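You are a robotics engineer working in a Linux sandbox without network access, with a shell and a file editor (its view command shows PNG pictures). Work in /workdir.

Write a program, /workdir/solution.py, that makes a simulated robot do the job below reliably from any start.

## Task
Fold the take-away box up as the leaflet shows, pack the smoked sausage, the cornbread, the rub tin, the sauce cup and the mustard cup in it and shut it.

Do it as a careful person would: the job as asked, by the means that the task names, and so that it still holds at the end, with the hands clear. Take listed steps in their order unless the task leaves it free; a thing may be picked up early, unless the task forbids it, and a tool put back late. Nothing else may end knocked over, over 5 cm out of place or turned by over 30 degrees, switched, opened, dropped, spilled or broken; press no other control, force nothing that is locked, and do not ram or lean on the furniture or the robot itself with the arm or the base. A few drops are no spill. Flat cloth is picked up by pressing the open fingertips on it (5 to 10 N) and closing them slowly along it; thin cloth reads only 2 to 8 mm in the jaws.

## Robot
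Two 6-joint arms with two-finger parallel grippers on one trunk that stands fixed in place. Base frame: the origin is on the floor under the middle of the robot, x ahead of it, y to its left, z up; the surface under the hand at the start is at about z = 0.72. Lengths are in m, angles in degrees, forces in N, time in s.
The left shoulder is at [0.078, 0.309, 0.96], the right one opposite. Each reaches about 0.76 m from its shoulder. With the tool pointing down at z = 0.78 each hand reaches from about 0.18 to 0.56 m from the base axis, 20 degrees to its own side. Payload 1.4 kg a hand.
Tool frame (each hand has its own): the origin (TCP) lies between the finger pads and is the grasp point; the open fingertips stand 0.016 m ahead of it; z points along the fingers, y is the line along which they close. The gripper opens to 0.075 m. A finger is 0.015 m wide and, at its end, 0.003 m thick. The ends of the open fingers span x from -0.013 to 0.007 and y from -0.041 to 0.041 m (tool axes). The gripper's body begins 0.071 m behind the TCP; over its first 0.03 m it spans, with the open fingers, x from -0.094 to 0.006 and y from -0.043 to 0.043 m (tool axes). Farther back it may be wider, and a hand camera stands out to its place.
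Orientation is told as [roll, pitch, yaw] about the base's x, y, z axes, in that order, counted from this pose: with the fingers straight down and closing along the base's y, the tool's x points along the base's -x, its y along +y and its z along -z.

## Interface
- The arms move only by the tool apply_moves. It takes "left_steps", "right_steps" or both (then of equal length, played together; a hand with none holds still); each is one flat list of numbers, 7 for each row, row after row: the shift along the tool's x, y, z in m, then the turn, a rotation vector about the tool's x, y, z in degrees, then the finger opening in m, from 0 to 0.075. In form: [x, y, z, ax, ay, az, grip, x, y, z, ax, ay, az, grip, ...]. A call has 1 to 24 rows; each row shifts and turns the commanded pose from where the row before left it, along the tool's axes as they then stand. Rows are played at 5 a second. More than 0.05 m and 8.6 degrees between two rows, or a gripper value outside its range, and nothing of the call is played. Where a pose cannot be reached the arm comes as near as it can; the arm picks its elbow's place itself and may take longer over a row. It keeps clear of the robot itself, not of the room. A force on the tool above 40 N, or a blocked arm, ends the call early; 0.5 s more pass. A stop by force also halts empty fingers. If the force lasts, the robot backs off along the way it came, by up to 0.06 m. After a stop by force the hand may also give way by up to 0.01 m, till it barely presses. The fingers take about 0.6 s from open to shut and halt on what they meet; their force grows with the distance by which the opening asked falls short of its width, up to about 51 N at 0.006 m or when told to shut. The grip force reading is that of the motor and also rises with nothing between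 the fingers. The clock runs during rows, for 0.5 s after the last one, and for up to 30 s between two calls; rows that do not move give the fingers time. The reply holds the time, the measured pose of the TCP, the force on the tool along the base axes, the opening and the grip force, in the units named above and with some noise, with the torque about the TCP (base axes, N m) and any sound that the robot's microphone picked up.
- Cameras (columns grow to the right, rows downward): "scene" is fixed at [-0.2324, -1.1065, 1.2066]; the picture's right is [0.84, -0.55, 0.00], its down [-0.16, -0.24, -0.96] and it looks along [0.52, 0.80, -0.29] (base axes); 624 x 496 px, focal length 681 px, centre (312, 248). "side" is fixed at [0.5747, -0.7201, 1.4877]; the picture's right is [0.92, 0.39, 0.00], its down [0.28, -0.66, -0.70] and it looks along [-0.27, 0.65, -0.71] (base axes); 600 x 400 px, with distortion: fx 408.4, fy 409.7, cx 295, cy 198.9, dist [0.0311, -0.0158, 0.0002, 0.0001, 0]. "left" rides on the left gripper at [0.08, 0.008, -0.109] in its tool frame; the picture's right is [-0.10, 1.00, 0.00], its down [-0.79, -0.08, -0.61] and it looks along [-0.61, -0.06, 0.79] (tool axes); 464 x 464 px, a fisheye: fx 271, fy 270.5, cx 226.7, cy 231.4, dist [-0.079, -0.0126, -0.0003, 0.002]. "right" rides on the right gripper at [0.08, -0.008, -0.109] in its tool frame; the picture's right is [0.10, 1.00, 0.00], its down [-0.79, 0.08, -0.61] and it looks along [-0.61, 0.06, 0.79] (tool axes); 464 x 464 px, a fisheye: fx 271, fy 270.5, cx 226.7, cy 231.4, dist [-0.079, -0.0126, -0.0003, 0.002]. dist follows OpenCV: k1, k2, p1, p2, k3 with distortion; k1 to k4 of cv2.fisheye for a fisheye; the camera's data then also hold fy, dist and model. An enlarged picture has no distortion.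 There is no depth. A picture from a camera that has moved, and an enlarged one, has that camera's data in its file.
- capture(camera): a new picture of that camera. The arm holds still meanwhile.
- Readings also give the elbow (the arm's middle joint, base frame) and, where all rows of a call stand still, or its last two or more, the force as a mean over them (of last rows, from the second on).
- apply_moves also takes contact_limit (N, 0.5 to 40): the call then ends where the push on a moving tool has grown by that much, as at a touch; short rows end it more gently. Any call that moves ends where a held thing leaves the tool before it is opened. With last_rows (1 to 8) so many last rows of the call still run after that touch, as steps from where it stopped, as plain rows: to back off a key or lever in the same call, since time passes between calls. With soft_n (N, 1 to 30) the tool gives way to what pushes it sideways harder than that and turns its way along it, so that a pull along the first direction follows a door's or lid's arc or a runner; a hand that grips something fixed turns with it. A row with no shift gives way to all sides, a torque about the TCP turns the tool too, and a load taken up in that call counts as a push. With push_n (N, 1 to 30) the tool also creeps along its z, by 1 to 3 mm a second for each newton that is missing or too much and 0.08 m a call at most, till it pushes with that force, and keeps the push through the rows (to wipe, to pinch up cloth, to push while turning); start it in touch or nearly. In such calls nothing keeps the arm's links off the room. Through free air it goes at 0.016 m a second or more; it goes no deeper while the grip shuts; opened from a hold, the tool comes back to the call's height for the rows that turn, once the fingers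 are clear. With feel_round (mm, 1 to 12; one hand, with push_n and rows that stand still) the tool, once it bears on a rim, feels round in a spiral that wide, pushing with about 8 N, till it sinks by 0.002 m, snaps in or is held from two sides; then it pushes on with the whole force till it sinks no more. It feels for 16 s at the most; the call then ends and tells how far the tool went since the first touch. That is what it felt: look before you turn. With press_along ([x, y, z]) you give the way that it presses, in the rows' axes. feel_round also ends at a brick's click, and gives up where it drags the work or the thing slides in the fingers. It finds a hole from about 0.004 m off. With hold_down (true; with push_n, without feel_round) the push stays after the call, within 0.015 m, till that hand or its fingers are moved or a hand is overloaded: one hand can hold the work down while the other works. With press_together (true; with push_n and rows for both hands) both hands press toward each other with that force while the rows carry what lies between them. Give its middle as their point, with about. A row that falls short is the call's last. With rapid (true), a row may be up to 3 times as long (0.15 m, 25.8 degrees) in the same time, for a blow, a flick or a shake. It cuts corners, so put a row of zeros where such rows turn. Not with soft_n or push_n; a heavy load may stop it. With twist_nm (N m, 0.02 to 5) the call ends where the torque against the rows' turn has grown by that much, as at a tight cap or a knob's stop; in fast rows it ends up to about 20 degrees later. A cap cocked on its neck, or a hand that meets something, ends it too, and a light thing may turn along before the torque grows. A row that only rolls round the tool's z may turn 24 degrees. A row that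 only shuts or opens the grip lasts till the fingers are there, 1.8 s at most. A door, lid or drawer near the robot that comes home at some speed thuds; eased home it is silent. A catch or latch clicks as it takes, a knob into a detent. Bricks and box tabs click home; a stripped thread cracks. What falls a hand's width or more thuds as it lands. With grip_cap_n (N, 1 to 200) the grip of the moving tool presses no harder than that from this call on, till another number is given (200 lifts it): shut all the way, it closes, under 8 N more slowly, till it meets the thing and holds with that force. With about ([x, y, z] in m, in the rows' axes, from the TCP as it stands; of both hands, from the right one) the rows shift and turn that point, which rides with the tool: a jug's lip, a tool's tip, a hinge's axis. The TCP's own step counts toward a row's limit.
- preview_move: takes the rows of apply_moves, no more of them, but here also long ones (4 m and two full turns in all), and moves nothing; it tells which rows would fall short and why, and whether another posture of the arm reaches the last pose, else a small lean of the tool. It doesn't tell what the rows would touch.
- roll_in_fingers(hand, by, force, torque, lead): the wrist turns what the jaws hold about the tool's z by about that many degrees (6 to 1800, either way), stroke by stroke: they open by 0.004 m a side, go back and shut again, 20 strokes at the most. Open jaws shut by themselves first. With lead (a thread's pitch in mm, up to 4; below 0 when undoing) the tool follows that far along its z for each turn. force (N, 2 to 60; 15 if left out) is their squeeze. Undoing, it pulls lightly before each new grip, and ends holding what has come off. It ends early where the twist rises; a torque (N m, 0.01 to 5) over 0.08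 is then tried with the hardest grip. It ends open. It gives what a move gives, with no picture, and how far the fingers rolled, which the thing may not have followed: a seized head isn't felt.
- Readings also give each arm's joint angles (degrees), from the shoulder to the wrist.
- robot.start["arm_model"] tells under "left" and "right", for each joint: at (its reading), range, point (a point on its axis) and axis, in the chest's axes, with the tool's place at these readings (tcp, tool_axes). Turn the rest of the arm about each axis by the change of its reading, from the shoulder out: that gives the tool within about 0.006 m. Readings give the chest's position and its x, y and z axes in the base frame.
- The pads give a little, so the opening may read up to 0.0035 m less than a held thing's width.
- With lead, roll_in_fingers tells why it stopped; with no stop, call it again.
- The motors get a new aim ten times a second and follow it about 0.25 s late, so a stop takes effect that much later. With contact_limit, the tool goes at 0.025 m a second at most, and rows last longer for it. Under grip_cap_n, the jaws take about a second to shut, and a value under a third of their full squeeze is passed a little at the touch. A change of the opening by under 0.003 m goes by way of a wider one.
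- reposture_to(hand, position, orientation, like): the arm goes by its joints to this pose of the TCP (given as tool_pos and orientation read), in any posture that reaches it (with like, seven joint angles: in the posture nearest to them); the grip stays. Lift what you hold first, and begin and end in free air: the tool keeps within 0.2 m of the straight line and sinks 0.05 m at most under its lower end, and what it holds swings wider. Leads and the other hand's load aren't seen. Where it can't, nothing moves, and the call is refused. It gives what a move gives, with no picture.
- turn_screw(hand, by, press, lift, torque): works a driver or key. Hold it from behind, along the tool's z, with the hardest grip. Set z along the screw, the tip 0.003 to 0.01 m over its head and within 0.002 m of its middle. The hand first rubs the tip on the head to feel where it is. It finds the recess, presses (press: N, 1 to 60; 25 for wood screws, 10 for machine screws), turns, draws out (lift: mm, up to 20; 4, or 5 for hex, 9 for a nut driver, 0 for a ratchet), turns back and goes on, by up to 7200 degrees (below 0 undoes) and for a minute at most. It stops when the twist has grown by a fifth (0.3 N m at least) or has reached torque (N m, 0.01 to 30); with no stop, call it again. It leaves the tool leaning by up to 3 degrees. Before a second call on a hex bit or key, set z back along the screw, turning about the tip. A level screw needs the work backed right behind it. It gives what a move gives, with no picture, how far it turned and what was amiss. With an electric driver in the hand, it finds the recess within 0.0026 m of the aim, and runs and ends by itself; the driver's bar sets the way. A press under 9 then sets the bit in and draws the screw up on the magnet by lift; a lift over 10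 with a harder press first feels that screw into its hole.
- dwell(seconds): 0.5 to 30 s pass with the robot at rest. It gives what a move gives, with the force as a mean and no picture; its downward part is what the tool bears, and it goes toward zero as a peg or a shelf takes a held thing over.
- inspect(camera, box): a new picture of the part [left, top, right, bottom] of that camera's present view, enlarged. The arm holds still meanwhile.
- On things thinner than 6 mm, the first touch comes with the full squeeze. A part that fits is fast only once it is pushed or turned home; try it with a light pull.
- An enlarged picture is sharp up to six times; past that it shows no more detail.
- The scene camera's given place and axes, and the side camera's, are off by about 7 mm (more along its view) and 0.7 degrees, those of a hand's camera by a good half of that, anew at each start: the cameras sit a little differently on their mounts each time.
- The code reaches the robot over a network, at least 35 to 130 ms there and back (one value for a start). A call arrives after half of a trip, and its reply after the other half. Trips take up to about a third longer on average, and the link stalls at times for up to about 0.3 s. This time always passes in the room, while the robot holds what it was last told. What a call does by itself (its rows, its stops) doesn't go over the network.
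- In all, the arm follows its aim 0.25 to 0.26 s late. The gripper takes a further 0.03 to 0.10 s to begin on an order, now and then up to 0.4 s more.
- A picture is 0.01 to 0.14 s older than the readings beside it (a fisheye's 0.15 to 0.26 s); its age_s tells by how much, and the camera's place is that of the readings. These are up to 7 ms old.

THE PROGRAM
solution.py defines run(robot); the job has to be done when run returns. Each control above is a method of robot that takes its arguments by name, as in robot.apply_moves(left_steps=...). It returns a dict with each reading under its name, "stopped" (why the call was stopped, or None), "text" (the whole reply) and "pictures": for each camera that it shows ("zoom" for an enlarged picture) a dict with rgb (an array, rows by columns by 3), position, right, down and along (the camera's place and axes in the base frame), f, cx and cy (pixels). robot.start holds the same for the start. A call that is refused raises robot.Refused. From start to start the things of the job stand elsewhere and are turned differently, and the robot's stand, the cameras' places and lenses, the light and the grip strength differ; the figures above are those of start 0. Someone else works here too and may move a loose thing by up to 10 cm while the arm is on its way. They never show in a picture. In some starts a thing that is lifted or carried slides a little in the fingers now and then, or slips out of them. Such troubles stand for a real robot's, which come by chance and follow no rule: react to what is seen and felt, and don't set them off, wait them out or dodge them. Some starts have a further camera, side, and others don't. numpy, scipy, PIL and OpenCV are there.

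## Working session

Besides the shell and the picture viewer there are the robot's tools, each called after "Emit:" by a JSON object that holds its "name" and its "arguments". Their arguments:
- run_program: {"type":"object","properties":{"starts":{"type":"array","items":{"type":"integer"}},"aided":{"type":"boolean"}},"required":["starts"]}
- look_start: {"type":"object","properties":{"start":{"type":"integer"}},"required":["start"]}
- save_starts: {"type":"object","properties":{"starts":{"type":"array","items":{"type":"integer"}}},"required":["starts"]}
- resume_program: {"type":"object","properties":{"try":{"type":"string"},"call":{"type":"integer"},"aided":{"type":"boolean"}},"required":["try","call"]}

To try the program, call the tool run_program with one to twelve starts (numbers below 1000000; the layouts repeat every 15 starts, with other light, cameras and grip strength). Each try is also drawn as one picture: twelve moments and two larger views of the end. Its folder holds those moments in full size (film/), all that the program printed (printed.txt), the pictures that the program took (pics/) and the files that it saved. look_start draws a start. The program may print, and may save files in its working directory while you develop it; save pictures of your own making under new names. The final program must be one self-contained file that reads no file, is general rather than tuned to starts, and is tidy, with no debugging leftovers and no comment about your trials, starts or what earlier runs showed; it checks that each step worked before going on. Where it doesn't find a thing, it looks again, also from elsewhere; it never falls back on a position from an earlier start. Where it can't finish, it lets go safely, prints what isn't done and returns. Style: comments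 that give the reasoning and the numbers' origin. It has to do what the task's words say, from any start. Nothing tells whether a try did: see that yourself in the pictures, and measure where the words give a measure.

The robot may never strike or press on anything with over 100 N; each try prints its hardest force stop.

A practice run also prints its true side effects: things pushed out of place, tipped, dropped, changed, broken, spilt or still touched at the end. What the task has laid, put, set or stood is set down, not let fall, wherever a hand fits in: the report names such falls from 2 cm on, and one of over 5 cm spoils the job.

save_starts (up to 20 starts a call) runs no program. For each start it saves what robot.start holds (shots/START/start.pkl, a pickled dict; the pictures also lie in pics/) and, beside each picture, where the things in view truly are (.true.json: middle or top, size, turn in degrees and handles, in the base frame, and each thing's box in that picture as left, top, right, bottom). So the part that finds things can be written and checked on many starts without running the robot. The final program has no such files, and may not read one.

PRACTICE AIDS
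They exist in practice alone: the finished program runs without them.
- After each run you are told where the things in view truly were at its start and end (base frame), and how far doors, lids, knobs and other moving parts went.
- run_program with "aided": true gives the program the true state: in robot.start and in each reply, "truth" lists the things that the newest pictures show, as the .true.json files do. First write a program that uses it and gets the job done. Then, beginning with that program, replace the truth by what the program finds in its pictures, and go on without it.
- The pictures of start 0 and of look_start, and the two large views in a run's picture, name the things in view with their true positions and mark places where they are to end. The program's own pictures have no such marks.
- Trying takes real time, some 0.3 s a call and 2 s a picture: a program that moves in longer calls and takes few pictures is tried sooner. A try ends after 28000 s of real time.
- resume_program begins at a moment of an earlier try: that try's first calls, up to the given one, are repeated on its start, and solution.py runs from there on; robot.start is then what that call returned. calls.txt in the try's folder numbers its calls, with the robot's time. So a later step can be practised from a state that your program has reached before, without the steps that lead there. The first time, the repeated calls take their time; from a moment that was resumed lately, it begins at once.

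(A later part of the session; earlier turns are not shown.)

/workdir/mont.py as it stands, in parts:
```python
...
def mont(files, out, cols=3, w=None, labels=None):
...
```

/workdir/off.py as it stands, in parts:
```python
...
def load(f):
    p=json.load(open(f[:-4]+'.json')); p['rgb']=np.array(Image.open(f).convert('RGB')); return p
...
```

```bash
cd /workdir; cat src/plan.py src/job.py src/dev.py t12.py mk.sh
```

```text
# ---------------------------------------------------------------- choosing postures

# The arm as balls: link (see frames), centre, radius, and which finger the ball rides on.
BALLS = np.array(
    [[4, x, f * y, z, r, f] for x, y, z, r in ((0, .002, .011, .005), (-.002, .003, .001, .007), (0, .005, -.01, .007), (-.014, .005, -.011, .007),
                                              (0, .006, -.023, .008), (-.025, .006, -.023, .008),
                                              (-.003, .01, -.04, .011), (-.045, .01, -.04, .011), (-.007, .013, -.055, .014),
                                              (-.045, .013, -.057, .014), (-.082, .013, -.056, .014)) for f in (1, -1)]
    + [[4, x, y, -.081, .018, 0] for x in (-.08, -.044, -.008) for y in (-.043, 0, .043)]
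    + [[4, .088, 0, -.115, .018, 0], [4, .055, 0, -.11, .009, 0], [4, .025, 0, -.11, .01, 0],
       [3, 0, 0, .045, .032, 0], [3, 0, 0, 0, .03, 0], [2, -.035, 0, .068, .03, 0], [2, -.068, 0, .068, .034, 0], [2, 0, 0, 0, .046, 0],
       [1, 0, 0, .19, .031, 0], [1, 0, 0, .13, .034, 0], [1, -.012, 0, .07, .042, 0], [1, 0, 0, 0, .052, 0]])
RADII = BALLS[:, 4]
FINGERTIPS = 4
TABLE = 0.72
TRUNK = (pose([0, 0, 0.835]), np.array([0.162, 0.45, 0.035]))


def balls(q, s, width):
    F = np.stack(frames(q, s), -3)[..., BALLS[:, 0].astype(int), :, :]
    return apply(F, BALLS[:, 1:4] + np.multiply.outer(np.multiply.outer(width, BALLS[:, 5]), [0, 0.5, 0]))


def gaps(C, cuboids):
    """Each ball's distance from the nearest of the cuboids."""
    best = np.full(C.shape[:-1], 1.0)
    for T, half in cuboids:
        d = np.abs((C - T[:3, 3]) @ T[:3, :3]) - half
        best = np.minimum(best, norm(np.maximum(d, 0)) + np.minimum(d.max(-1), 0))
    return best - RADII


def body_gap(C):
    column = norm(np.stack([C[..., 0] - 0.06, np.abs(C[..., 1]) - 0.3, np.maximum(C[..., 2] - 0.99, 0)], -1)) - 0.07 - RADII
    return np.minimum(gaps(C, [TRUNK]), column)[..., :-4].min(-1)


def arm_gap(C, D):
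    d2 = (C * C).sum(-1)[..., :, None] + (D * D).sum(-1)[..., None, :] - 2 * C @ np.swapaxes(D, -1, -2)
    return (np.sqrt(np.maximum(d2, 0)) - RADII[:, None] - RADII).min((-1, -2))


def short(gap, least, ample):
    """Cost of a clearance: nothing when ample, 1 at the least that will do, steeply more below."""
    u = np.maximum((ample - gap) / (ample - least), 0)
    return u * u + 20 * np.maximum(u - 1, 0)


def attitudes(leans=(0, 12, 24, 36, 48), step=15):
    """Tool orientations: every spin about the fingers, leaning by these angles from straight down toward every side."""
    tilts = [rv(rad(lean) * np.array([np.cos(a), np.sin(a), 0])) for lean in leans
             for a in np.linspace(0, 2 * np.pi, min(16, 1 + int(lean * 0.6)), endpoint=False)]
    return (np.array(tilts)[:, None] @ RZ(np.arange(0, 360, step)) @ DOWN).reshape(-1, 3, 3)


def tip_at(p, R, at=TIP):
    return pose(p - mul(R, at), R)


class Plan:
    """One arm's way through some poses, with its cost."""

    def __init__(self, arm, T, q, C, cost, index):
        self.arm, self.T, self.q, self.C, self.cost, self.index = arm, T, q, C, cost, index


def options(arm, T, width, cost=0.0, card=(), fixed=(), keep=40):
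    """The best of the candidate ways T (way, step, 4, 4) for this arm. card holds the box's slabs at each step; the
    fingertips may touch those, and the table. fixed are things to keep well clear of."""
    q, room = ik(T, arm.s)
    room = room.min(1)
    index = np.flatnonzero((room > rad(2.5)) & (np.abs(np.diff(q, axis=1)).max((1, 2), initial=0) < 1.2))
    q = q[index]
    C = balls(q, arm.s, width)
    cost = np.broadcast_to(cost, len(T))[index] + short(room[index], rad(3), rad(14)) + short(body_gap(C).min(1), 0.018, 0.04)
    cost += short((C[..., 2] - RADII - TABLE)[..., FINGERTIPS:].min((1, 2)), 0.003, 0.01)
    cost += short(gaps(C, fixed).min((1, 2)), 0.008, 0.03)
    if len(card):
        near = np.min([gaps(C[:, i], cuboids) for i, cuboids in enumerate(card)], 0)
        cost += short(near[:, FINGERTIPS:FINGERTIPS + 4].min(1), -0.003, 0.004) + short(near[:, FINGERTIPS + 4:FINGERTIPS + 12].min(1), 0.002, 0.012)
        cost += short(near[:, FINGERTIPS + 12:].min(1), 0.008, 0.025)
    return [Plan(arm, T[index[i]], q[i], C[i], cost[i], index[i]) for i in np.argsort(cost)[:keep]]


def effort(plan):
    """A slight cost for getting there, so that an arm doesn't swing round for nothing."""
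    return 0.12 * np.abs(plan.q[0] - plan.arm.qd).max()


def pair(first, second):
    """The two plans, one of each list, that go best together, and their cost."""
    best = (np.inf, None, None)
    if first and second:
        D = np.array([b.C for b in second])
        costs = np.array([b.cost + effort(b) for b in second])
        for a in first:
            if a.cost + costs.min() < best[0]:
                total = a.cost + effort(a) + costs + short(arm_gap(a.C, D).min(1), 0.018, 0.05)
                i = total.argmin()
                if total[i] < best[0]:
                    best = (total[i], a, second[i])
    return best


def route(arm, goal, cuboids, others, start=None):
    """Joint angles to swing through to the goal, clear of the cuboids, the table and the other arm's balls; else None."""
    start = arm.qd if start is None else start

    def slack(q):
        C = balls(q, arm.s, arm.grip)
        return np.minimum.reduce([gaps(C, cuboids).min(-1) - 0.015, (C[..., 2] - RADII).min(-1) - TABLE - 0.02,
                                  body_gap(C) - 0.025, arm_gap(C, others) - 0.025])

    need = min(0, slack(np.array([start, goal])).min() - 0.002)
    t = np.linspace(0, 1, 22)[:, None]
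    if slack(start + t * (goal - start)).min() >= need:
        return [goal]
    rng = np.random.default_rng(0)
    for spread in (0.15, 0.3, 0.55):
        via = start + rng.uniform(0.1, 0.9, (150, 1)) * (goal - start) + rng.normal(size=(150, 6)) * spread * [1, 0.7, 0.7, 1, 1, 1.5]
        via = np.clip(via, LIMITS[0] + 0.1, LIMITS[1] - 0.1)
        via = via[(slack(via) > 0) & (ik(fk(via, arm.s), arm.s)[1] > 0.05) & (np.abs(via[:, 4] - np.pi / 2) < 1.2)]
        for v in sorted(via, key=lambda v: norm(v - start) + norm(v - goal))[:50]:
            if slack(np.r_[start + t * (v - start), v + t * (goal - v)]).min() >= need:
                return [v, goal]


# ---------------------------------------------------------------- folding

CREASE = 0.0233
ATTITUDES = attitudes()
LEAN = np.degrees(np.arccos(np.clip(-ATTITUDES[:, 2, 2], -1, 1)))


class Job:
    def __init__(self, robot):
        self.rig = Rig(robot)
        self.B = np.eye(4)
        self.angles = {name: 0.0 for name in PANELS if name != 'floor'}
        self.fixed = []

    def card(self, without=(), **angles):
        return slabs(self.B, {**self.angles, **angles}, without)

    def home(self, arm):
        return ik(pose([0.33, -0.36 * arm.s, 0.93], DOWN), arm.s)[0]

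    def travel(self, arm, goal, grip=None):
        """Queues a swing through free air; the other arm makes way if it has to."""
        other = self.rig.other(arm)
        things = self.card() + self.fixed
        way = route(arm, goal, things, balls(other.qd, other.s, other.grip))
        if way is None:
            raise Trouble('no free way for the %s arm' % arm.side)
        for q in way:
            arm.swing(q, grip=grip)

    def bring(self, *plans, grips):
        """Takes the arms to the first poses of their plans."""
        rig = self.rig
        rig.run()
        things = self.card() + self.fixed
        now = {arm: balls(arm.qd, arm.s, arm.grip) for arm in rig.arms}
        goal = {plan.arm: plan.q[0] for plan in plans}
        grips = dict(zip(goal, grips))
        for arm in rig.arms:
            other = rig.other(arm)
            if arm not in goal and arm_gap(now[arm], plans[0].C).min() < 0.04:
                goal[arm] = self.home(arm)
        for order in ([*goal], [*goal][::-1]):
            where, ways = dict(now), []
            for arm in order:
                ways.append(route(arm, goal[arm], things, where[rig.other(arm)]) if arm_gap(balls(goal[arm], arm.s, OPEN), where[rig.other(arm)]) > 0.01 else None)
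                where[arm] = balls(goal[arm], arm.s, grips.get(arm, arm.grip))
                if ways[-1] is None:
                    break
            else:
                for arm, way in zip(order, ways):
                    for q in way:
                        arm.swing(q, grip=grips.get(arm))
                    rig.run()
                return
        for arm in rig.arms:
            self.travel(arm, self.home(arm))
            rig.run()
        for plan in plans:
            self.travel(plan.arm, plan.q[0], grips[plan.arm])
            rig.run()

    def hinge(self, name, **angles):
        """Frame of a crease: origin on it, x along the parent panel outward, z the parent's inner normal, y along it."""
        parent, point, out, _ = PANELS[name]
        return self.B @ unfold({**self.angles, **angles})[parent] @ pose([*point, CARD / 2], turn(2, np.arctan2(out[1], out[0])))

    def pinch_up(self, name, reach, rolls=(24,)):
        """Lifts a flat panel with one hand: one fingertip pins the card inside the crease, the other squeezes
        the panel's cut edge and takes it along as the hand rolls."""
        H = self.hinge(name)
        inside = reach + 0.010 - OPEN
        ways, costs, marks = [], [], []
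        for along in (0, -0.03, 0.03):
            for lean in (0, -12, 12, -24, 24, -36, 36):
                for side in (1, -1):
                    R = H[:3, :3] @ RY(-np.array([0, 0, rolls[-1]])) @ RX(lean) @ RZ(90 * side) @ DOWN
                    at = TIP + [0, side * OPEN / 2, 0]
                    ways.append(tip_at(apply(H, [[inside, along, h] for h in (0.07, 0, 0)]), R, at))
                    costs.append((lean / 30) ** 2 + abs(along) * 5)
                    marks.append(side)
        plans = [p for arm in (self.rig.arms if name != 'side+' else [self.rig.right]) for p in options(arm, np.array(ways), OPEN, np.array(costs), [self.card()] * 3, self.fixed)]
        plan = min(plans, key=lambda p: p.cost + effort(p))
        log('pinch', plan.arm.side, plan.cost, plan.index)
        arm, side = plan.arm, marks[plan.index]
        self.bring(plan, grips=[OPEN])
        inner = TIP + [0, side * OPEN / 2, 0]
        spot, R = apply(plan.T[1], inner), plan.T[1][:3, :3]
        for roll in rolls:
            sync_truth(self); D = self.hinge(name) @ inv(H); spot, R = apply(D @ plan.T[1], inner), (D @ plan.T[1])[:3, :3]
            arm.line(pose(0.02 * UP) @ D @ plan.T[1])
            self.rig.settle(arm)
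            arm.line(tip_at(spot, rv(rad(2.3) * H[:3, 1]) @ R, inner), v=0.04).stay(3, push=-11 * UP, at=TIP + 0.3 * (inner - TIP)).stay(1)
            arm.grip = reach - 0.008
            arm.stay(4)
            self.rig.run(grip_cap_n=13)
            self.note('shut', arm)
            at = TIP + [0, side * arm.width / 2, 0]
            spot, R = apply(arm.aim, at), arm.aim[:3, :3]
            arm.stay(3, push=-14 * UP)
            for a in np.r_[1.5, 3, 4.5, 6, np.linspace(6, roll, 9)[1:]]:
                arm.line(tip_at(spot, rv(-rad(a) * H[:3, 1]) @ R, at), n=1, at=TIP + min(a / 6, 1) * (at - TIP))
            self.rig.run()
            self.note('rolled %.3f' % norm(fk(arm.qc, arm.s)[:3, 3] - fk(arm.qr, arm.s)[:3, 3]), arm)
            if arm.squeeze > 3: self.rig.call('dwell', seconds=2)
            arm.grip = OPEN
            arm.stay(2, push=np.zeros(3)).shift(0.015 * UP + 0.008 * H[:3, 0])
            self.rig.run(grip_cap_n=200)
            self.note('off', arm)
        arm.line(plan.T[0])
        self.rig.run()

    def holds(self, arm, spots, card, steps):
        """Ways to pin the flat card with both open fingertips."""
        R = self.B[:3, :3] @ RZ(np.arange(0, 360, 15))[:, None] @ RY([0, 15, -15, 30, -30, 45, -45]) @ DOWN
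        R = R.reshape(-1, 3, 3)
        p = apply(self.B, [[[*spot, h] for h in (0.085, CARD)] for spot in spots])
        T = tip_at(p[:, None], R[None, :, None]).reshape(-1, 2, 4, 4)
        cost = np.tile(0.5 * (1 - R[:, 2, 2] ** 2), len(spots))
        plans = options(arm, T, OPEN, cost, [[], card], self.fixed, keep=150)
        for plan in plans:
            plan.C = plan.C[[1] * steps]
        return plans

    def press(self, plan, force=15):
        plan.arm.line(pose(0.01 * UP) @ plan.T[1]).line(plan.T[1], v=0.04).stay(3, push=-force * UP, at=TIP)

    def lift(self, plan):
        plan.arm.stay(2, push=np.zeros(3)).line(plan.T[0])

    def sweep(self, H, R, reach, angles, along=0.0, overlap=0.013, thick=0.004):
        """Tool poses (one row of them for each orientation R) at which the shut fingertips have pushed a panel of
        that reach round its crease H to these angles: the finger's flank leads the edge, later its tip the face."""
        local = H[:3, :3].T @ R
        upward = np.arctan2(-local[:, 2, 2], -local[:, 0, 2])[:, None]
        a = rad(angles)
        b = np.maximum(a, upward)
        ray = lambda a: np.stack([np.cos(a), 0 * a, np.sin(a)], -1)
        out = ray(b - np.pi / 2)
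        stand_off = CARD / 2 + np.abs(out @ local[..., :2]) @ [0.0065, thick]
        p = reach * ray(a) - overlap * ray(b) + stand_off[..., None] * out + [0, along, 0]
        T = tip_at(apply(H, p), R[:, None])
        T[..., 2, 3] += np.maximum(0, TABLE + 0.003 + np.abs(T[..., 2, :2]) @ [0.0065, 0.003] - apply(T, TIP)[..., 2])
        return T

    def fold(self, name, reach, length, spots, want, end=142, wait=5, alongs=(0, 0.035, -0.035)):
        """Pushes a panel, whose edge is off the table, round its crease and holds it there till it keeps the angle wanted."""
        H, first = self.hinge(name), self.angles[name]
        angles = np.linspace(first, end, 7)
        local = H[:3, :3].T @ ATTITUDES
        # The flank that meets the edge mustn't overhang it: the fingers' backs slope by 14 degrees, their webs by 45.
        overhang = np.degrees(np.arctan2(local[:, 0, 2], -local[:, 2, 2])) + 14 * np.abs(local[:, 0, 1]) + 45 * np.maximum(local[:, 0, 0], 0)
        use = overhang < 20
        R, cost = ATTITUDES[use], (LEAN[use] / 60) ** 2 + np.maximum(overhang[use] + 5, 0) / 25
        card = [self.card(**{name: a}) for a in (first, first, *angles)]
        best = (np.inf,)
        for arm in self.rig.arms:
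            strokes = []
            for along in alongs:
                T = self.sweep(H, R, reach, angles, along)
                ready = pose(0.01 * H[:3, 0]) @ T[:, :1]
                T = np.concatenate([pose(0.075 * UP) @ ready, ready, T], 1)
                strokes += options(arm, T, 0.0, cost + abs(along - alongs[0]) * 8, card, self.fixed, keep=25)
            holds = self.holds(self.rig.other(arm), spots, card[-1] + card[0], 9)
            best = min(best, pair(strokes, holds), key=lambda b: b[0])
        cost, stroke, hold = best
        log('fold', name, stroke.arm.side, np.round([cost, stroke.cost, hold.cost], 2), (H[:3, :3].T @ stroke.T[0][:3, :3]).T[1:].round(2).tolist())
< truncated lines 297-299 >
...H) @ stroke.T[2], TIP)[1]
        self.press(hold)
        arm.line(pose(0.012 * UP) @ stroke.T[1]).line(stroke.T[1], v=0.04)
        self.rig.settle(arm)
        self.note('ready', arm, hold.arm)

        def force(a, kept):
            need = CREASE * length * (a - kept) / (reach - 0.013 * (a > 90))
            up = min(90 - a, np.interp(a, [20, 60, 90], [35, 25, 0]))
            return H[:3, :3] @ [-np.cos(rad(up)), 0, np.sin(rad(up))] * (1.5 + need / max(np.sin(rad(a + up)), 0.7))

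        def felt():
            A = np.arange(60, 181.0)
            tips = apply(inv(H) @ self.sweep(H, R[None], reach, A)[0], TIP)
            tip = apply(inv(H) @ arm.T, TIP)
            return np.interp(np.arctan2(tip[2], tip[0]) % (2 * np.pi), np.arctan2(tips[:, 2], tips[:, 0]), A), np.hypot(tip[0], tip[2])

        A = np.linspace(first, end, 15)
        arm.line(self.sweep(H, R[None], reach, [first], along)[0, 0], n=2, push=-2.5 * H[:3, 0])
        for i, (a, T) in enumerate(zip(A, self.sweep(H, R[None], reach, A, along)[0])):
            arm.line(T, n=1, push=force(a, max(first, 0.5 * (a - 12))))
        self.rig.run()
        self.note('end felt %.0f r%.3f' % felt(), arm, hold.arm)
        aim, kept = end, want
        for _ in range(3):
            miss = end + 3 - true_angles(self)[name]
            if miss < 4: break
            aim += min(miss, 12)
            arm.line(self.sweep(H, R[None], reach, [aim], along)[0, 0], n=2, push=force(aim, 0.5 * (aim - 12)))
            self.rig.run(); self.note('more', arm)
        self.rig.call('dwell', seconds=wait)
        self.note('dwell felt %.0f r%.3f' % felt(), arm)
        A = np.linspace(aim, want - 25, 6)[1:]
        for a, T in zip(A, self.sweep(H, R[None], reach, A, along)[0]):
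            arm.line(T, n=1, push=force(a, want) * np.clip((a - want) / 60, 0, 0.6))
        arm.shift(0.05 * UP + 0.01 * H[:3, 0])
        self.rig.run()
        self.lift(hold)
        self.rig.run()
        self.note('folded (kept %.0f)' % kept)

    def drag(self, name, goal, y=0):
        """Takes the box by a standing wall to the pose goal on the table."""
        D = goal @ inv(self.B)
        H = self.hinge(name) @ pose([0, y, 0], RY(-self.angles[name]))
        R = (H[:3, :3] @ RZ([0, 15, -15, 30, -30, 45, -45])[:, None] @ RY(-90) @ RZ([90, -90])).reshape(-1, 3, 3)
        T = tip_at(apply(H, [0.028, 0, 0]), R)[:, None]
        T = np.concatenate([pose(0.06 * UP) @ T, T, D @ T, pose(0.06 * UP) @ D @ T], 1)
        plans = [p for arm in self.rig.arms for p in options(arm, T, 0.04, 1 - R[:, 2, 2] ** 2, [[], self.card([name]), [], []], self.fixed)]
        plan = min(plans, key=lambda p: p.cost + effort(p))
        arm = plan.arm
        log('drag', arm.side, plan.cost)
        self.bring(plan, grips=[0.04])
        arm.line(plan.T[1], v=0.1)
        self.rig.settle(arm)
        arm.stay(1, grip=0.0).line(pose(0.002 * UP) @ plan.T[2], v=0.08, w=15)
        self.rig.settle(arm)
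        self.note('slid', arm)
        arm.stay(1, grip=0.04).line(plan.T[3])
        self.rig.run()
        self.B = goal

    def fold_ear(self, name, end=143, wait=5):
        """Grips an ear from above and twists it round its crease; a push would tip the side wall in instead."""
        side = PANELS[name][0]
        upright = {side: np.clip(self.angles[side] + 4, 70, 86)}
        H, first = self.hinge(name, **upright), self.angles[name]
        y = np.sign(PANELS[name][2][1])
        up = np.sign(H[2, 1])
        leans = np.array([0, 12, -12, 24, -24])
        R = np.concatenate([RZ(leans) @ RX(90 * up) @ RZ(flip) for flip in (0, 180)])
        G = tip_at(np.array([0.036, 0.006 * up, 0]), R)[:, None]
        angles = np.linspace(first + 25, end, 6)
        T = H @ pose([0, 0, 0], RY(-angles)) @ G
        ready = pose(apply(H @ pose([0, 0, 0], RY(-first - 8)), [0.036, 0, 0]) - apply(H @ pose([0, 0, 0], RY(-angles[0])), [0.036, 0, 0])) @ T[:, :1]
        T = np.concatenate([pose(0.05 * UP) @ ready, ready, T], 1)
        card = [self.card([name])] * 8
        best = (np.inf,)
        for arm in self.rig.arms:
            twists = options(arm, T, 0.003, np.tile((leans / 40) ** 2, 2), card, self.fixed)
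            holds = self.holds(self.rig.other(arm), [(0, -y * d) for d in (0.03, 0.12, 0.17)], card[0], 8)
            best = min(best, pair(twists, holds), key=lambda b: b[0])
        cost, twist, hold = best
        log('ear', name, twist.arm.side, np.round([cost, twist.cost, hold.cost], 2), twist.index, np.degrees(twist.q[[0, -1], 5]).round())
        self.bring(hold, twist, grips=[OPEN, 0.04])
        arm = twist.arm
        at = lambda a: H @ pose([0, 0, 0], RY(-a)) @ G[twist.index, 0]
        self.press(hold, 10)
        arm.line(twist.T[1], v=0.1)
        self.rig.settle(arm)
        self.note('ready', arm, hold.arm)
        arm.line(twist.T[2], n=3, grip=0.0).stay(1)
        for i, a in enumerate(np.linspace(angles[0], end, 17)[1:]):
            arm.line(at(a), n=1)
            if i % 8 == 7:
                self.rig.run(); self.note('a%.0f' % a, arm)
        self.rig.call('dwell', seconds=wait - 1.5); self.note('dwell', arm)
        for a in np.linspace(end, 80, 9)[1:]:
            arm.line(at(a), n=1)
        arm.stay(1, grip=0.025).shift(0.05 * UP)
        self.rig.run()
        self.lift(hold)
        self.rig.run()
        self.note('folded')

    def roll_front(self):
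        """One stroke of one fingertip curls the front wall up and the inner wall over; the other finger then backs the
        front wall while the jaws squeeze the inner wall home."""
        chain = ('front', 'top', 'inner')
        first = np.array([self.angles[n] for n in chain])
        knots = np.array([first, np.maximum(first, [25, 14, 20]), [55, 25, 28], [80, 33, 33], [90, 45, 45], [90, 60, 60], [90, 75, 75], [90, 90, 90]])
        states = np.array([np.interp(np.arange(0, 7.01, 1 / 3), np.arange(8), k) for k in knots.T]).T
        leans = np.array([0, 12, -12, 24, -24, 36, -36])
        R = np.concatenate([self.B[:3, :3] @ RY(leans) @ RZ(flip) @ DOWN for flip in (0, 180)])
        ahead = self.B[:3, 1]
        T, widths, forces = [], [], []
        for state in states:
            angles = dict(zip(chain, state))
            lead = self.sweep(self.hinge('inner', **angles), R, 0.0507, [state[2]], thick=0.0015)[:, 0]
            tip = apply(lead[0], TIP)
            backed = apply(inv(self.B), tip)[1] - 0.0015 + 0.0905
            widths.append(np.interp(state.sum(), [70, 135], [0, 0.05]) if state.sum() < 190 else backed)
            T.append(pose(-ahead * (widths[-1] / 2 + 0.0015)) @ lead)
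            # The force at the tip that best balances the three creases' moments.
            hinges = [self.hinge(n, **angles) for n in chain]
            levers = np.array([np.cross(tip - H[:3, 3], H[:3, 1]) for H in hinges])
            moments = CREASE * 0.2 * (state - np.maximum(first, 0.5 * (state - 12)))
            forces.append(np.linalg.solve(levers.T @ levers + 2e-4 * np.eye(3), levers.T @ moments))
        T = np.stack(T, 1)
        ready = pose(-0.008 * ahead) @ T[:, :1]
        keys = np.arange(0, len(states), 3)
        ways = np.concatenate([pose(0.07 * UP) @ ready, ready, T[:, keys]], 1)
        card = [self.card(chain)] * 10
        best = (np.inf,)
        for arm in self.rig.arms:
            strokes = options(arm, ways, np.r_[0, 0, np.array(widths)[keys]], np.tile((leans / 40) ** 2, 2), card, self.fixed)
            holds = self.holds(self.rig.other(arm), [(x, y) for x in (0, 0.03, -0.03) for y in (0.02, 0.04)], card[0], 10)
            best = min(best, pair(strokes, holds), key=lambda b: b[0])
        cost, stroke, hold = best
        log('front', stroke.arm.side, np.round([cost, stroke.cost, hold.cost], 2), stroke.index)
        self.bring(hold, stroke, grips=[OPEN, 0.0])
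        arm, T = stroke.arm, T[stroke.index]
        self.press(hold)
        arm.line(pose(0.012 * UP) @ stroke.T[1]).line(stroke.T[1], v=0.04)
        self.rig.settle(arm)
        self.note('ready', arm, hold.arm)
        arm.line(T[0], n=2, push=2.5 * ahead)
        for i in range(1, len(T)):
            extra = 1.5 * unit(forces[i]) + ahead * np.interp(states[i].sum(), [60, 120, 180, 240], [2, 0, 0, 2])
            arm.line(T[i], n=1, grip=widths[i], push=forces[i] + extra)
            if i % 3 == 0:
                self.rig.run(); self.note('%s %s' % (states[i].round(), (self.B[:3, :3].T @ arm.push).round(1)), arm)
                if i in (12, 21): snap(self, (0, -.07, .04), .09)
        arm.stay(1, grip=0.006).stay(2)
        self.rig.run(); self.note('squeezed', arm)
        arm.stay(2, push=np.zeros(3), grip=0.035).shift(0.07 * UP)
        self.rig.run()
        self.lift(hold)
        self.rig.run()
        self.note('rolled')


import pickle, traceback, time
np.set_printoptions(precision=4, suppress=True, linewidth=200)
_LOG = open('log.txt', 'w')
def log(*a):
    print(*a, file=_LOG); _LOG.flush()
TN = {'front wall':'front','wall top':'top','inner wall':'inner','back wall':'back','lid':'lid','lid flap':'flap'}
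for _w,_t in (('right','+'),('left','-')):
    TN.update({_w+' side':'side'+_t,_w+' front ear':'front ear'+_t,_w+' back ear':'back ear'+_t,_w+' lid wing':'wing'+_t})
class Spy:
    def __init__(s, robot):
        s.r=robot; s.start=robot.start; s.Refused=robot.Refused; s.n=0; s.truth={}; s.fresh={}; s.heard=[]; s.take(robot.start)
    def take(s, r):
        s.last=r
        if 'truth' in r:
            s.fresh={t['name'].replace('take-away box ','').replace('take-away ',''):t for t in r['truth']}; s.truth.update(s.fresh)
        s.heard+=[l for l in r.get('text','').split('\n') if any(w in l for w in ('sound','click','heard','thud','microphone'))]
    def __getattr__(s, name):
        def f(**a):
            r=getattr(s.r,name)(**a); s.n+=1; s.take(r); return r
        return f
def true_B(job):
    b=job.rig.robot.truth['box']; return pose([*b['centre'][:2],.72],RZ(b['yaw']))
def true_angles(job):
    return {TN[n]:t['now'] for n,t in job.rig.robot.truth.items() if n in TN}
def sync_truth(job):
    job.B=true_B(job); job.angles.update(true_angles(job))
def note(job, tag='', *arms):
    sp=job.rig.robot; B=true_B(job); o=[]; mm=lambda v:','.join('%.0f'%(x*1e3) for x in v)
    for a in arms:
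        T=inv(B)@a.T; c=apply(T,TIP); h=T[:3,1]*a.width/2
        o.append('%s %s e %s F %s w%.0f g%.0f'%(a.side[0],mm(c) if a.width<.012 else mm(c-h)+'/'+mm(c+h),mm(c-apply(inv(B)@a.aim,TIP)),mm(B[:3,:3].T@a.force/1e3),a.width*1e3,a.squeeze))
    b=sp.truth['box']; d=inv(job.B)@B
    ang={TN[n]:t['now'] for n,t in sp.fresh.items() if n in TN}; seen=job.__dict__.setdefault('_seen',{})
    ch={n:v for n,v in ang.items() if abs(v-seen.get(n,0))>.9}; seen.update(ch)
    log(sp.n,tag,'|',*o,'|',' '.join('%s=%.0f'%(n.replace(' ear','E'),v) for n,v in ch.items()),'| dB %s %.0f'%(mm(d[:2,3]),np.degrees(logm(d[:3,:3])[2]))+(' z%.0f t%.0f'%((b['centre'][2]-.721)*1e3,b['tilt']) if b['tilt']>0 or b['centre'][2]>.7225 else '')+('' if 'box' in sp.fresh else ' stale'),*sp.heard); sp.heard=[]
Job.note=note
def snap(job, p=(0,0,0.03), half=0.13, cam='scene'):
    job.rig.run()
    c=job.rig.robot.start['pictures'][cam]; d=apply(job.B,p)-c['position']; z=d@c['along']
    u,v=c['cx']+c['f']*(d@c['right'])/z,c['cy']+c['f']*(d@c['down'])/z; h=c['f']*half/z
    H,W=c['rgb'].shape[:2]; hw=h*W/H; u=np.clip(u,hw,W-hw); v=np.clip(v,h,H-h)
    return job.rig.call('inspect',camera=cam,box=[int(u-hw),int(v-h),int(u+hw),int(v+h)])
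def setup5(robot):
    job=Job(Spy(robot)); rig=job.rig; L,R=rig.arms
    R.off=rad([-0.38,0.81,0.08,1.16,0.01,-0.18]); L.off=rad([-0.8,-0.34,1.51,1.82,-0.41,-0.89])
    for a in rig.arms: rig.sync(a,fk(job.home(a),a.s))
    sync_truth(job)
    for n in ('serving board','sauce board'):
        c,yaw,size={'serving board':([.405,.308,.735],78,[.05,.115,.018]),'sauce board':([.416,-.437,.735],-97,[.04,.125,.02])}[n]
        job.fixed.append((pose(c,RZ(yaw)),np.array(size)))
    job.fixed.append((pose([.699,-.203,.725],RZ(9.5)@RY(27))@pose([.05,0,.145]),np.array([.05,.205,.145])))
    return job,rig,L,R
def mark(job, name):
    job.rig.run(); sp=job.rig.robot
    d={k:v for k,v in job.__dict__.items() if k!='rig'}
    arms=[a.__dict__ for a in job.rig.arms]
    def plain(o):
        if isinstance(o,dict): return {k:plain(v) for k,v in o.items()}
        if isinstance(o,Arm): return '@'+o.side
        return o
    try: pickle.dump((sp.n,plain(d),arms,sp.start,sp.truth),open('mark_%s.pkl'%name,'wb')); log('MARK',name,sp.n)
    except Exception as e: log('mark failed',e)
def restore(robot):
    n,d,arms,start,truth=pickle.load(open(RESUME,'rb'))
    sp=Spy(robot); sp.start=start; sp.n=n; sp.truth={**truth,**sp.truth}; job=Job(sp)
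    by={'@'+a.side:a for a in job.rig.arms}
    job.__dict__.update({k:by.get(v,v) if isinstance(v,str) else v for k,v in d.items()})
    for a,v in zip(job.rig.arms,arms): a.__dict__.update(v)
    return job,job.rig,*job.rig.arms
def begin(robot): return restore(robot) if RESUME else setup5(robot)
def run(robot):
    try: main(robot)
    except Exception: log(traceback.format_exc()[-700:])
def up(job,name,reach,least=11,roll=32):
    for _ in range(4):
        if job.angles[name]+(job.angles['top'] if name=='inner' else 0)>least: return
        try: job.pinch_up(name,reach,(roll,))
        except Trouble as e:
            log(e)
            for a in job.rig.arms:
                if a.T[2,3]<.79: a.stay(2,grip=OPEN).shift(.07*UP)
            job.rig.run(grip_cap_n=200)
        sync_truth(job)
    raise Trouble('no lift '+name)
def main(robot):
    job,rig,L,R=begin(robot); st=job.__dict__.get('stage',0)
    def side(tag,x):
        up(job,'side'+tag,.053); job.fold('side'+tag,.053,.171,[(-x*d,y) for d in (0,.035) for y in (-.045,0,.045)],92,end=132,wait=22)
    def wing(tag,x):
        up(job,'wing'+tag,.045); job.fold('wing'+tag,.045,.155,[(-x*d,y) for d in (0,.035) for y in (.18,.22,.26)],85,end=142,wait=7)
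    def flap():
        up(job,'flap',.046); job.fold('flap',.046,.19,[(x,y) for x in (0,.03,-.03) for y in (.19,.22)],100,end=155,wait=14)
    def front():
        up(job,'inner',.0507,9); job.roll_front(); sync_truth(job); assert job.angles['inner']>80
    steps=[lambda:side('+',1),lambda:0,lambda:side('-',-1)]+[lambda n=n:job.fold_ear(n) for n in ('front ear+','front ear-','back ear+','back ear-')]
    steps+=[front,lambda:job.drag('side+',pose([0,.11,0])@job.B),flap,lambda:wing('+',1),lambda:wing('-',-1)]
    for i in range(st,len(steps)):
        steps[i](); 
        if i in (7,8,11): snap(job,half=.2)
        sync_truth(job); job.stage=i+1; mark(job,'s%d'%(i+1))
#!/bin/bash
# usage: [R=NNN:mark] ./mk.sh test.py
cd /workdir; cat src/kin.py src/arm.py src/box.py src/plan.py src/job.py src/dev.py "$@" > solution.py
if [ -n "$R" ]; then d=$(ls -d runs/${R%%:*}*|head -1); f=/workdir/$d/mark_${R##*:}.pkl; echo "RESUME='$f'" >> solution.py; echo $d $(grep "MARK ${R##*:} " $d/log.txt); else echo "RESUME=None" >> solution.py; fi
```

```bash
cd /workdir; cat off.py mont.py last.sh; cat tmp/fit0.py tmp/fit2.py tmp/fing.py; ls shots/5 shots/5/pics; python -c "
import json;d=json.load(open('shots/5/pics/000_scene.true.json'));print(json.dumps(d)[:3000])"
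```

```text
import json, glob, pickle, sys
from PIL import Image
exec(open('/workdir/src/kin.py').read()); exec(open('/workdir/src/cam.py').read())
np.set_printoptions(precision=4, suppress=True, linewidth=200)
def load(f):
    p=json.load(open(f[:-4]+'.json')); p['rgb']=np.array(Image.open(f).convert('RGB')); return p
from mont import mont
import sys
from PIL import Image, ImageDraw
def mont(files, out, cols=3, w=None, labels=None):
    ims=[Image.open(f).convert('RGB') if isinstance(f,str) else Image.fromarray(f) for f in files]
    if w: ims=[i.resize((w,int(i.height*w/i.width)),Image.LANCZOS) for i in ims]
    W=max(i.width for i in ims); H=max(i.height for i in ims)
    rows=(len(ims)+cols-1)//cols
    M=Image.new('RGB',(W*cols,H*rows))
    for k,i in enumerate(ims):
        d=ImageDraw.Draw(i); d.text((3,3),labels[k] if labels else (files[k][-22:] if isinstance(files[k],str) else str(k)),fill=(255,255,0))
        M.paste(i,((k%cols)*W,(k//cols)*H))
    M.save(out)
if __name__=='__main__':
    mont(sys.argv[4:],sys.argv[1],int(sys.argv[2]),int(sys.argv[3]))
#!/bin/bash
# last log + montage (tmp/a.png) of the last N zooms
cd /workdir; date; d=$(ls -d runs/* | tail -1); cat $d/log.txt | cut -c1-230 | tail -${1:-70}; ls $d/pics/*zoom.png >/dev/null 2>&1 && python3 mont.py tmp/a.png ${3:-3} ${4:-480} $(ls $d/pics/*zoom.png | tail -${2:-6})
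import sys; sys.path.insert(0,'/workdir')
from off import *
from scipy.ndimage import gaussian_filter1d as g1
from scipy.optimize import least_squares
SEG=[]
for s in (1,-1):
    SEG+=[((s*.1015,-.08),(s*.1015,.08)),((s*.108,.0857),(s*.15,.0857)),((s*.108,-.0857),(s*.15,-.0857)),((s*.097,.155),(s*.097,.295))]
SEG+=[((-.095,.089),(.095,.089)),((-.09,.142),(.09,.142)),((-.088,.31),(.088,.31)),((-.028,-.089),(.028,-.089)),((-.097,-.089),(-.077,-.089)),((.077,-.089),(.097,-.089)),((-.092,-.1455),(.092,-.1455))]
C=[];Tn=[]
for a,b in SEG:
    a=np.array(a);b=np.array(b);l=np.linalg.norm(b-a);n=max(1,round(l/0.02))
    for i in range(n): C.append(np.r_[a+(b-a)*(i+.5)/n,0.003]);Tn.append(np.r_[(b-a)/n,0])
C=np.array(C);Tn=np.array(Tn);N=np.cross([0,0,1],Tn);N/=np.linalg.norm(N,axis=1)[:,None]
def fit(v,B):
    T0=inv(B)@v.T; g=np.log(v.rgb.astype(np.float32).mean(-1)+5); bad=cv2.dilate((v.rgb.max(-1)<85).astype(np.uint8),np.ones((3,3))); bad=cv2.morphologyEx(bad,cv2.MORPH_OPEN,np.ones((9,9))).astype(np.float32)
    def TT(x): return pose(T0[:3,3]+x[:3],rv(x[3:])@T0[:3,:3])
    best=None; rng=np.random.default_rng(0)
    for trial in range(12):
        x=np.r_[0,0,0,rng.normal(0,0.04,3)*(trial>0)]
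        for W in (0.022,0.014,0.008,0.005,0.003):
            o=np.arange(-W-0.008,W+0.008,0.0005); t=np.linspace(-.5,.5,7)
            X=C[:,None,None]+N[:,None,None]*o[None,:,None,None]+Tn[:,None,None]*t[None,None,:,None]
            T=TT(x); uv=v.pix(X,T); Xr=X.reshape(len(C),-1,3)
            pr=v.sample(Xr,g,T).reshape(X.shape[:3]).mean(-1); b=v.sample(Xr,bad,T).reshape(X.shape[:3]).max(-1)+((uv<3)|(uv>460)).any((-1,-2))
            r=g1(pr,3.6,order=2,axis=1)*13; r[g1(b*1.,6,axis=1)>0.02]=0; r[:,np.abs(o)>W]=0; r=np.where(r>0.08,0,r)
            k=(r*np.exp(-.5*(o/W)**2)).argmax(1); s=r[np.arange(len(C)),k]; ok=s>0.008
            if ok.sum()<8: break
            obs=v.pix(C+N*o[k][:,None],T)[ok]
            def res(x):
                return np.r_[((v.hit(obs,0.003,TT(x))-C[ok])*N[ok]).sum(1)/(W/5), x[:3]/0.02, x[3:]/0.1]
            x=least_squares(res,x,loss='cauchy').x
        else:
            e=res(x)[:-6]*W/5; sc=np.exp(-.5*(e/0.001)**2).sum()
            if best is None or sc>best[0]: best=(sc,x,ok.sum(),np.median(np.abs(e)))
    return best,B@TT(best[1])
if __name__=='__main__':
    d='runs/006_start1/pics/'
    B=pose([0.479,-0.0102,0.72],rv([0,0,np.radians(180.3)]))
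    ys=np.arange(-0.22,0.37,0.00025); xs=np.arange(-0.17,0.17,0.00025)
    G=np.stack([*np.meshgrid(xs,ys,indexing='ij'),np.full((len(xs),len(ys)),0.003)],-1)@B[:3,:3].T+B[:3,3]
    acc=0;ws=0
    for f in sorted(glob.glob(d+'*right.png'))+sorted(glob.glob(d+'*left.png')):
        v=View(load(f)); 
        try: (sc,x,n,e),T=fit(v,B)
        except Exception as ex: print(f,ex); continue
        sg=1 if 'left' in f else -1
        tcp_c=np.array([0,-0.008*0,0]); Rm=np.array([[-0.1*sg,1,0],[-0.79,-0.08*sg,-0.61],[-0.61,-0.06*sg,0.79]]).T
        M=pose([0.08,0.008*sg,-0.109],Rot.from_matrix(Rm).as_matrix()); A=v.T@inv(M); Bt=T@inv(M)
        print(f[-13:],'%.0f/%d %.2fmm'%(sc,n,e*1e3),'tcp',A[:3,3],'d(mm)',np.round((Bt[:3,3]-A[:3,3])*1e3,1),'rot',np.round(np.degrees(logm(Bt[:3,:3]@A[:3,:3].T)),1),'tool',np.round(np.degrees(logm(A[:3,:3].T@Bt[:3,:3])),1))
        if sc>20:
            im=v.sample(G,None,T).astype(float); dist=np.linalg.norm(G-T[:3,3],axis=-1); good=cv2.erode(1-cv2.morphologyEx((v.rgb.max(-1)<90).astype(np.uint8),cv2.MORPH_OPEN,np.ones((7,7))),np.ones((11,11))).astype(np.float32)
            w=v.sample(G,good,T)*((T[2,3]-0.72)/dist)**4/dist**4; acc=acc+im*w[...,None]; ws=ws+w
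    im=acc/(ws[...,None]+1e-9); im=np.clip((im-[125,95,55])*3,0,255).astype(np.uint8); Image.fromarray(im).save('tmp/mosaic.png')
    for y in np.arange(-0.21,0.37,0.01):
        for x in np.arange(-0.16,0.165,0.01): cv2.circle(im,(round((y+0.22)/0.00025),round((x+0.17)/0.00025)),3 if (round(x*100)%5==0 and round(y*100)%5==0) else 1,(0,0,255),-1)
    Image.fromarray(im).resize((1888,1088)).save('tmp/a.png')
import sys; sys.path.insert(0,'/workdir')
from off import *
from scipy.optimize import least_squares
np.set_printoptions(precision=2)
def grav(k,q):
    T,J,P=k.fk(q,True); A=J[3:].T
    ms=[(1.3,(P[1]+P[2])/2,1),(1.0,(P[2]+P[3])/2,2),(0.45,P[3]*.5+P[4]*.5,3),(0.4,P[5],4),(0.7,T[:3,3]+T[:3,:3]@[-.043,0,-.1],5)]
    return np.array([sum(np.cross(c-P[j],[0,0,-9.81*m])@A[j] for m,c,l in ms if l>=j) for j in range(6)])
for s in (5,7):
    am,cp,B,out=pickle.load(open(f'tmp/cal{s}.pkl','rb'))
    for side in ('right','left'):
        k=Kin({'arm_model':am,'chest position':cp},side)
        D=[o for o in out if o[0]==side and o[6]>27]
        M=inv(D[0][3])@D[0][4]
        Ms=[inv(o[3])@o[4] for o in D]; M=pose(np.mean([m[:3,3] for m in Ms],0),Rot.from_matrix([m[:3,:3] for m in Ms]).mean().as_matrix())
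        qs=[k.ik(o[4]@inv(M),o[1])[0] for o in D]; G=np.array([grav(k,q) for q in qs]); S=np.array([np.clip((o[2]-q)/np.radians(.4),-1,1) for o,q in zip(D,qs)])
        print(s,side,len(D),'mount',M[:3,3]*1e3,'G range',G.min(0),G.max(0))
        for name,use in (('off',(0,0,0)),('+grav',(1,0,0)),('+dir',(1,1,0)),('+sgnG',(1,1,1))):
            def res(x,pr=True):
                r=[]
                dB=pose([x[30],x[31],0],np.eye(3))@B@pose([0,0,0],rv([0,0,x[32]]))@inv(B)
                for o,q,g,sg in zip(D,qs,G,S):
                    T=k.fk(q+x[:6]+use[0]*x[12:18]*g+use[1]*x[18:24]*sg+use[2]*x[24:30]*np.tanh(g/0.03))
                    O=dB@o[5]@inv(pose(M[:3,3]+x[6:9],rv(x[9:12])@M[:3,:3]))
                    r.append(np.r_[(O[:3,3]-T[:3,3])/0.001,logm(O[:3,:3]@T[:3,:3].T)/0.005])
                if not pr: return np.array(r)
                return np.r_[np.ravel(r),x[:6]/0.03,x[6:9]/0.004,x[9:12]/0.007,x[12:18]/[.01,.003,.003,.01,.01,.01],x[18:30]/0.01,x[30:32]/.0005,x[32]/.003]
            x=least_squares(res,np.zeros(33),loss='soft_l1').x; r=res(x,False)
            print('  ',name,'rms mm',np.sqrt((r[:,:3]**2).mean(0)),'deg',np.sqrt((r[:,3:]**2).mean(0))*.286)
            if name in('+dir','+sgnG'): print('      off',np.degrees(x[:6]),'mnt',x[6:9]*1e3,np.degrees(x[9:12]),'\n      grav',np.degrees(x[12:18]),'dir',np.degrees(x[18:24]),'sg',np.degrees(x[24:30]))
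import sys; sys.path.insert(0,'/workdir')
from off import *
from scipy.optimize import least_squares
from scipy.ndimage import map_coordinates, gaussian_filter
D=[]
for s in range(15):
    st=pickle.load(open(f'shots/{s}/start.pkl','rb'))
    for h in ('left','right'):
        v=View(st['pictures'][h]); T=pose(st[h+'_tool_pos'],Rot.from_euler('xyz',st[h+'_orientation'],degrees=True).as_matrix()@DOWN)
        M=inv(T)@v.T; D.append((s,h,v,M,st[h+'_gripper_width']))
        if s<3: print(s,h,M[:3,3],M[:3,2],v.f,v.c,v.k)
img=np.full((900,1500,3),255,np.uint8)
P={'in':[], 'out':[]}
for s,h,v,M,w in D:
    m=(v.rgb[...,0].astype(int)<95).astype(np.uint8); m=cv2.morphologyEx(m,cv2.MORPH_OPEN,np.ones((2,2)))
    n,lab=cv2.connectedComponents(m); uv=v.pix([0,0,-.075],M); c=lab[int(uv[1]),int(uv[0])]
    C=max(cv2.findContours((lab==c).astype(np.uint8),cv2.RETR_EXTERNAL,cv2.CHAIN_APPROX_NONE)[0],key=len)[:,0].astype(float)
    d=v.ray(C,M); o=M[:3,3]
    for sg in (1,-1):
        X=o+d*((sg*w/2-o[1])/d[:,1:2]); ok=(X[:,2]>-.07)&(X[:,2]<.04)&(np.abs(X[:,0]+.03)<.07)&(d[:,1]*sg>0)
        for x in X[ok]: cv2.circle(img,(int(560+x[0]*6000),int(500+x[2]*6000)),1,(255,0,0) if (sg>0)==(h=='left') else (0,0,255),-1)
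        X=o+d*((.007-o[0])/d[:,0:1]); ok=(X[:,2]>-.07)&(X[:,2]<.04)&(X[:,1]*sg>w/2-.01)&(X[:,1]*sg<.08)&(d[:,0]<0)
        for x in X[ok]: cv2.circle(img,(int(1000+(x[1]*sg-w/2)*6000),int(500+x[2]*6000)),1,(255,0,0) if (sg>0)==(h=='left') else (0,0,255),-1)
for k in range(-8,5):
    cv2.line(img,(0,500+k*60),(1500,500+k*60),(0,160,0) if k==0 else (200,200,200),1); cv2.line(img,(560+k*60,0),(560+k*60,900),(0,160,0) if k==0 else (200,200,200),1)
for k in range(-1,6): cv2.line(img,(1000+k*60,0),(1000+k*60,900),(0,160,0) if k==0 else (200,200,200),1)
cv2.imwrite('tmp/a.png',img[50:750])
shots/5:
pics
start.pkl

shots/5/pics:
000_left.json
000_left.png
000_left.true.json
000_right.json
000_right.png
000_right.true.json
000_scene.json
000_scene.png
000_scene.true.json
000_side.json
000_side.png
000_side.true.json
{"time_s": 0.0, "things": [{"name": "take-away box", "centre": [0.45, -0.016, 0.721], "size": [0.203, 0.178, 0.003], "yaw": -175.0, "tilt": 0, "foot_top_z": [0.72, 0.723], "box": [260, 258, 390, 301]}, {"name": "smoked sausage", "centre": [0.361, 0.318, 0.739], "size": [0.1, 0.022, 0.022], "yaw": 168.0, "tilt": 0, "foot_top_z": [0.728, 0.75], "box": [243, 221, 285, 231]}, {"name": "take-away box inside", "top": [0.45, -0.018, 0.723], "size": [0.176, 0.141], "yaw": -175.0}, {"name": "cornbread", "centre": [0.479, 0.293, 0.741], "size": [0.046, 0.046, 0.027], "yaw": 78.0, "tilt": 0, "foot_top_z": [0.728, 0.755], "box": [304, 218, 325, 233]}, {"name": "rub tin", "centre": [0.501, -0.447, 0.739], "size": [0.049, 0.049, 0.022], "yaw": -97.0, "tilt": 0, "foot_top_z": [0.728, 0.75], "box": [398, 368, 443, 407]}, {"name": "sauce cup", "centre": [0.332, -0.426, 0.742], "size": [0.044, 0.044, 0.028], "yaw": -97.0, "tilt": 0, "foot_top_z": [0.728, 0.756], "box": [249, 367, 288,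 406]}, {"name": "mustard cup", "centre": [0.416, -0.437, 0.742], "size": [0.044, 0.044, 0.028], "yaw": -97.0, "tilt": 0, "foot_top_z": [0.728, 0.756], "box": [325, 366, 364, 405]}, {"name": "take-away box right lid wing", "centre": [0.352, -0.255, 0.721], "handles": [[0.337, -0.269, 0.721]], "moves": "turns", "axis": [-0.08, 1.0, 0.0], "pivot": [0.373, -0.25, 0.721], "now": 0.0, "shut_open": [90.0, 0.0], "box": [257, 314, 301, 360]}, {"name": "take-away box lid flap", "centre": [0.478, -0.347, 0.721], "handles": [[0.479, -0.362, 0.721]], "moves": "turns", "axis": [-1.0, -0.08, 0.0], "pivot": [0.476, -0.325, 0.721], "now": 0.0, "shut_open": [90.0, 0.0], "box": [306, 345, 445, 376]}, {"name": "take-away box lid", "centre": [0.469, -0.242, 0.721], "moves": "turns", "axis": [-1.0, -0.08, 0.0], "pivot": [0.462, -0.158, 0.721], "now": 0.0, "shut_open": [90.0, 0.0], "box": [281, 300, 443, 363]}, {"name": "sauce board", "centre": [0.416, -0.437, 0.724], "size": [0.1, 0.25, 0.008], "yaw": -97.0, "tilt": 0, "foot_top_z": [0.72, 0.728], "box": [228, 373, 466, 431]}, {"name": "take-away box right front ear", "centre": [0.313, 0.087, 0.721], "handles": [[0.315, 0.11, 0.721]], "moves": "turns", "axis": [1.0, 0.08, 0.0], "pivot": [0.314, 0.058, 0.721], "now": -0.0, "shut_open": [90.0, 0.0], "box": [233, 259, 259, 270]}, {"name": "take-away box right back ear", "centre": [0.332, -0.142, 0.721], "handles": [[0.338, -0.164, 0.721]], "moves": "turns", "axis": [-1.0, -0.08, 0.0], "pivot": [0.329, -0.113, 0.721], "now": 0.0, "shut_open": [90.0, 0.0], "box": [243, 299, 277, 317]}, {"name": "take-away box right side", "centre": [0.322, -0.027, 0.721], "moves": "turns", "axis": [-0.08, 1.0, 0.0], "pivot": [0.349, -0.025, 0.721], "now": 0.0, "shut_open": [90.0, 0.0], "box": [233, 268, 273, 304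]}, {"name": "take-away box back wall", "centre": [0.46, -0.132, 0.721], "moves": "turns", "axis": [-1.0, -0.08, 0.0], "pivot": [0.458, -0.105, 0.721], "now": -0.0, "shut_open": [90.0, 0.0], "box": [274, 289, 401, 313]}
```

View /workdir/start0/pics/000_scene.png

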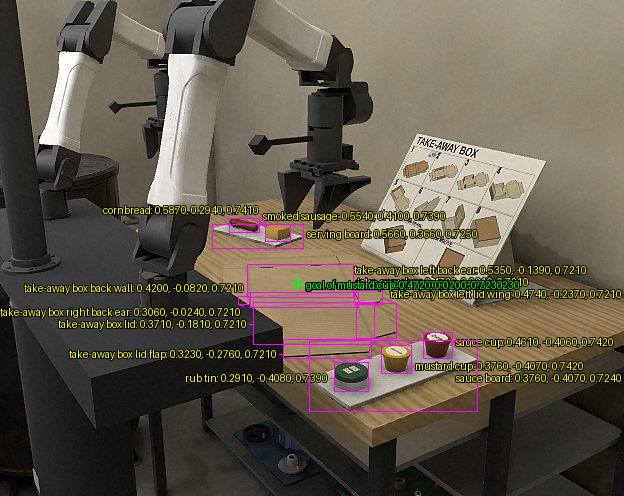

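```bash
cd /workdir; ls runs/007_start5/pics | head -8; ls runs/007_start5/pics | wc -l; python - <<'E'
from off import *
fs=[f'shots/{s}/pics/000_{h}.png' for s in (0,3,8,11,13,14) for h in ('left','right')]
mont(fs,'tmp/a.png',4,464)
E
```

```text
000_left.json
000_left.png
000_right.json
000_right.png
000_scene.json
000_scene.png
000_side.json
000_side.png
128
```

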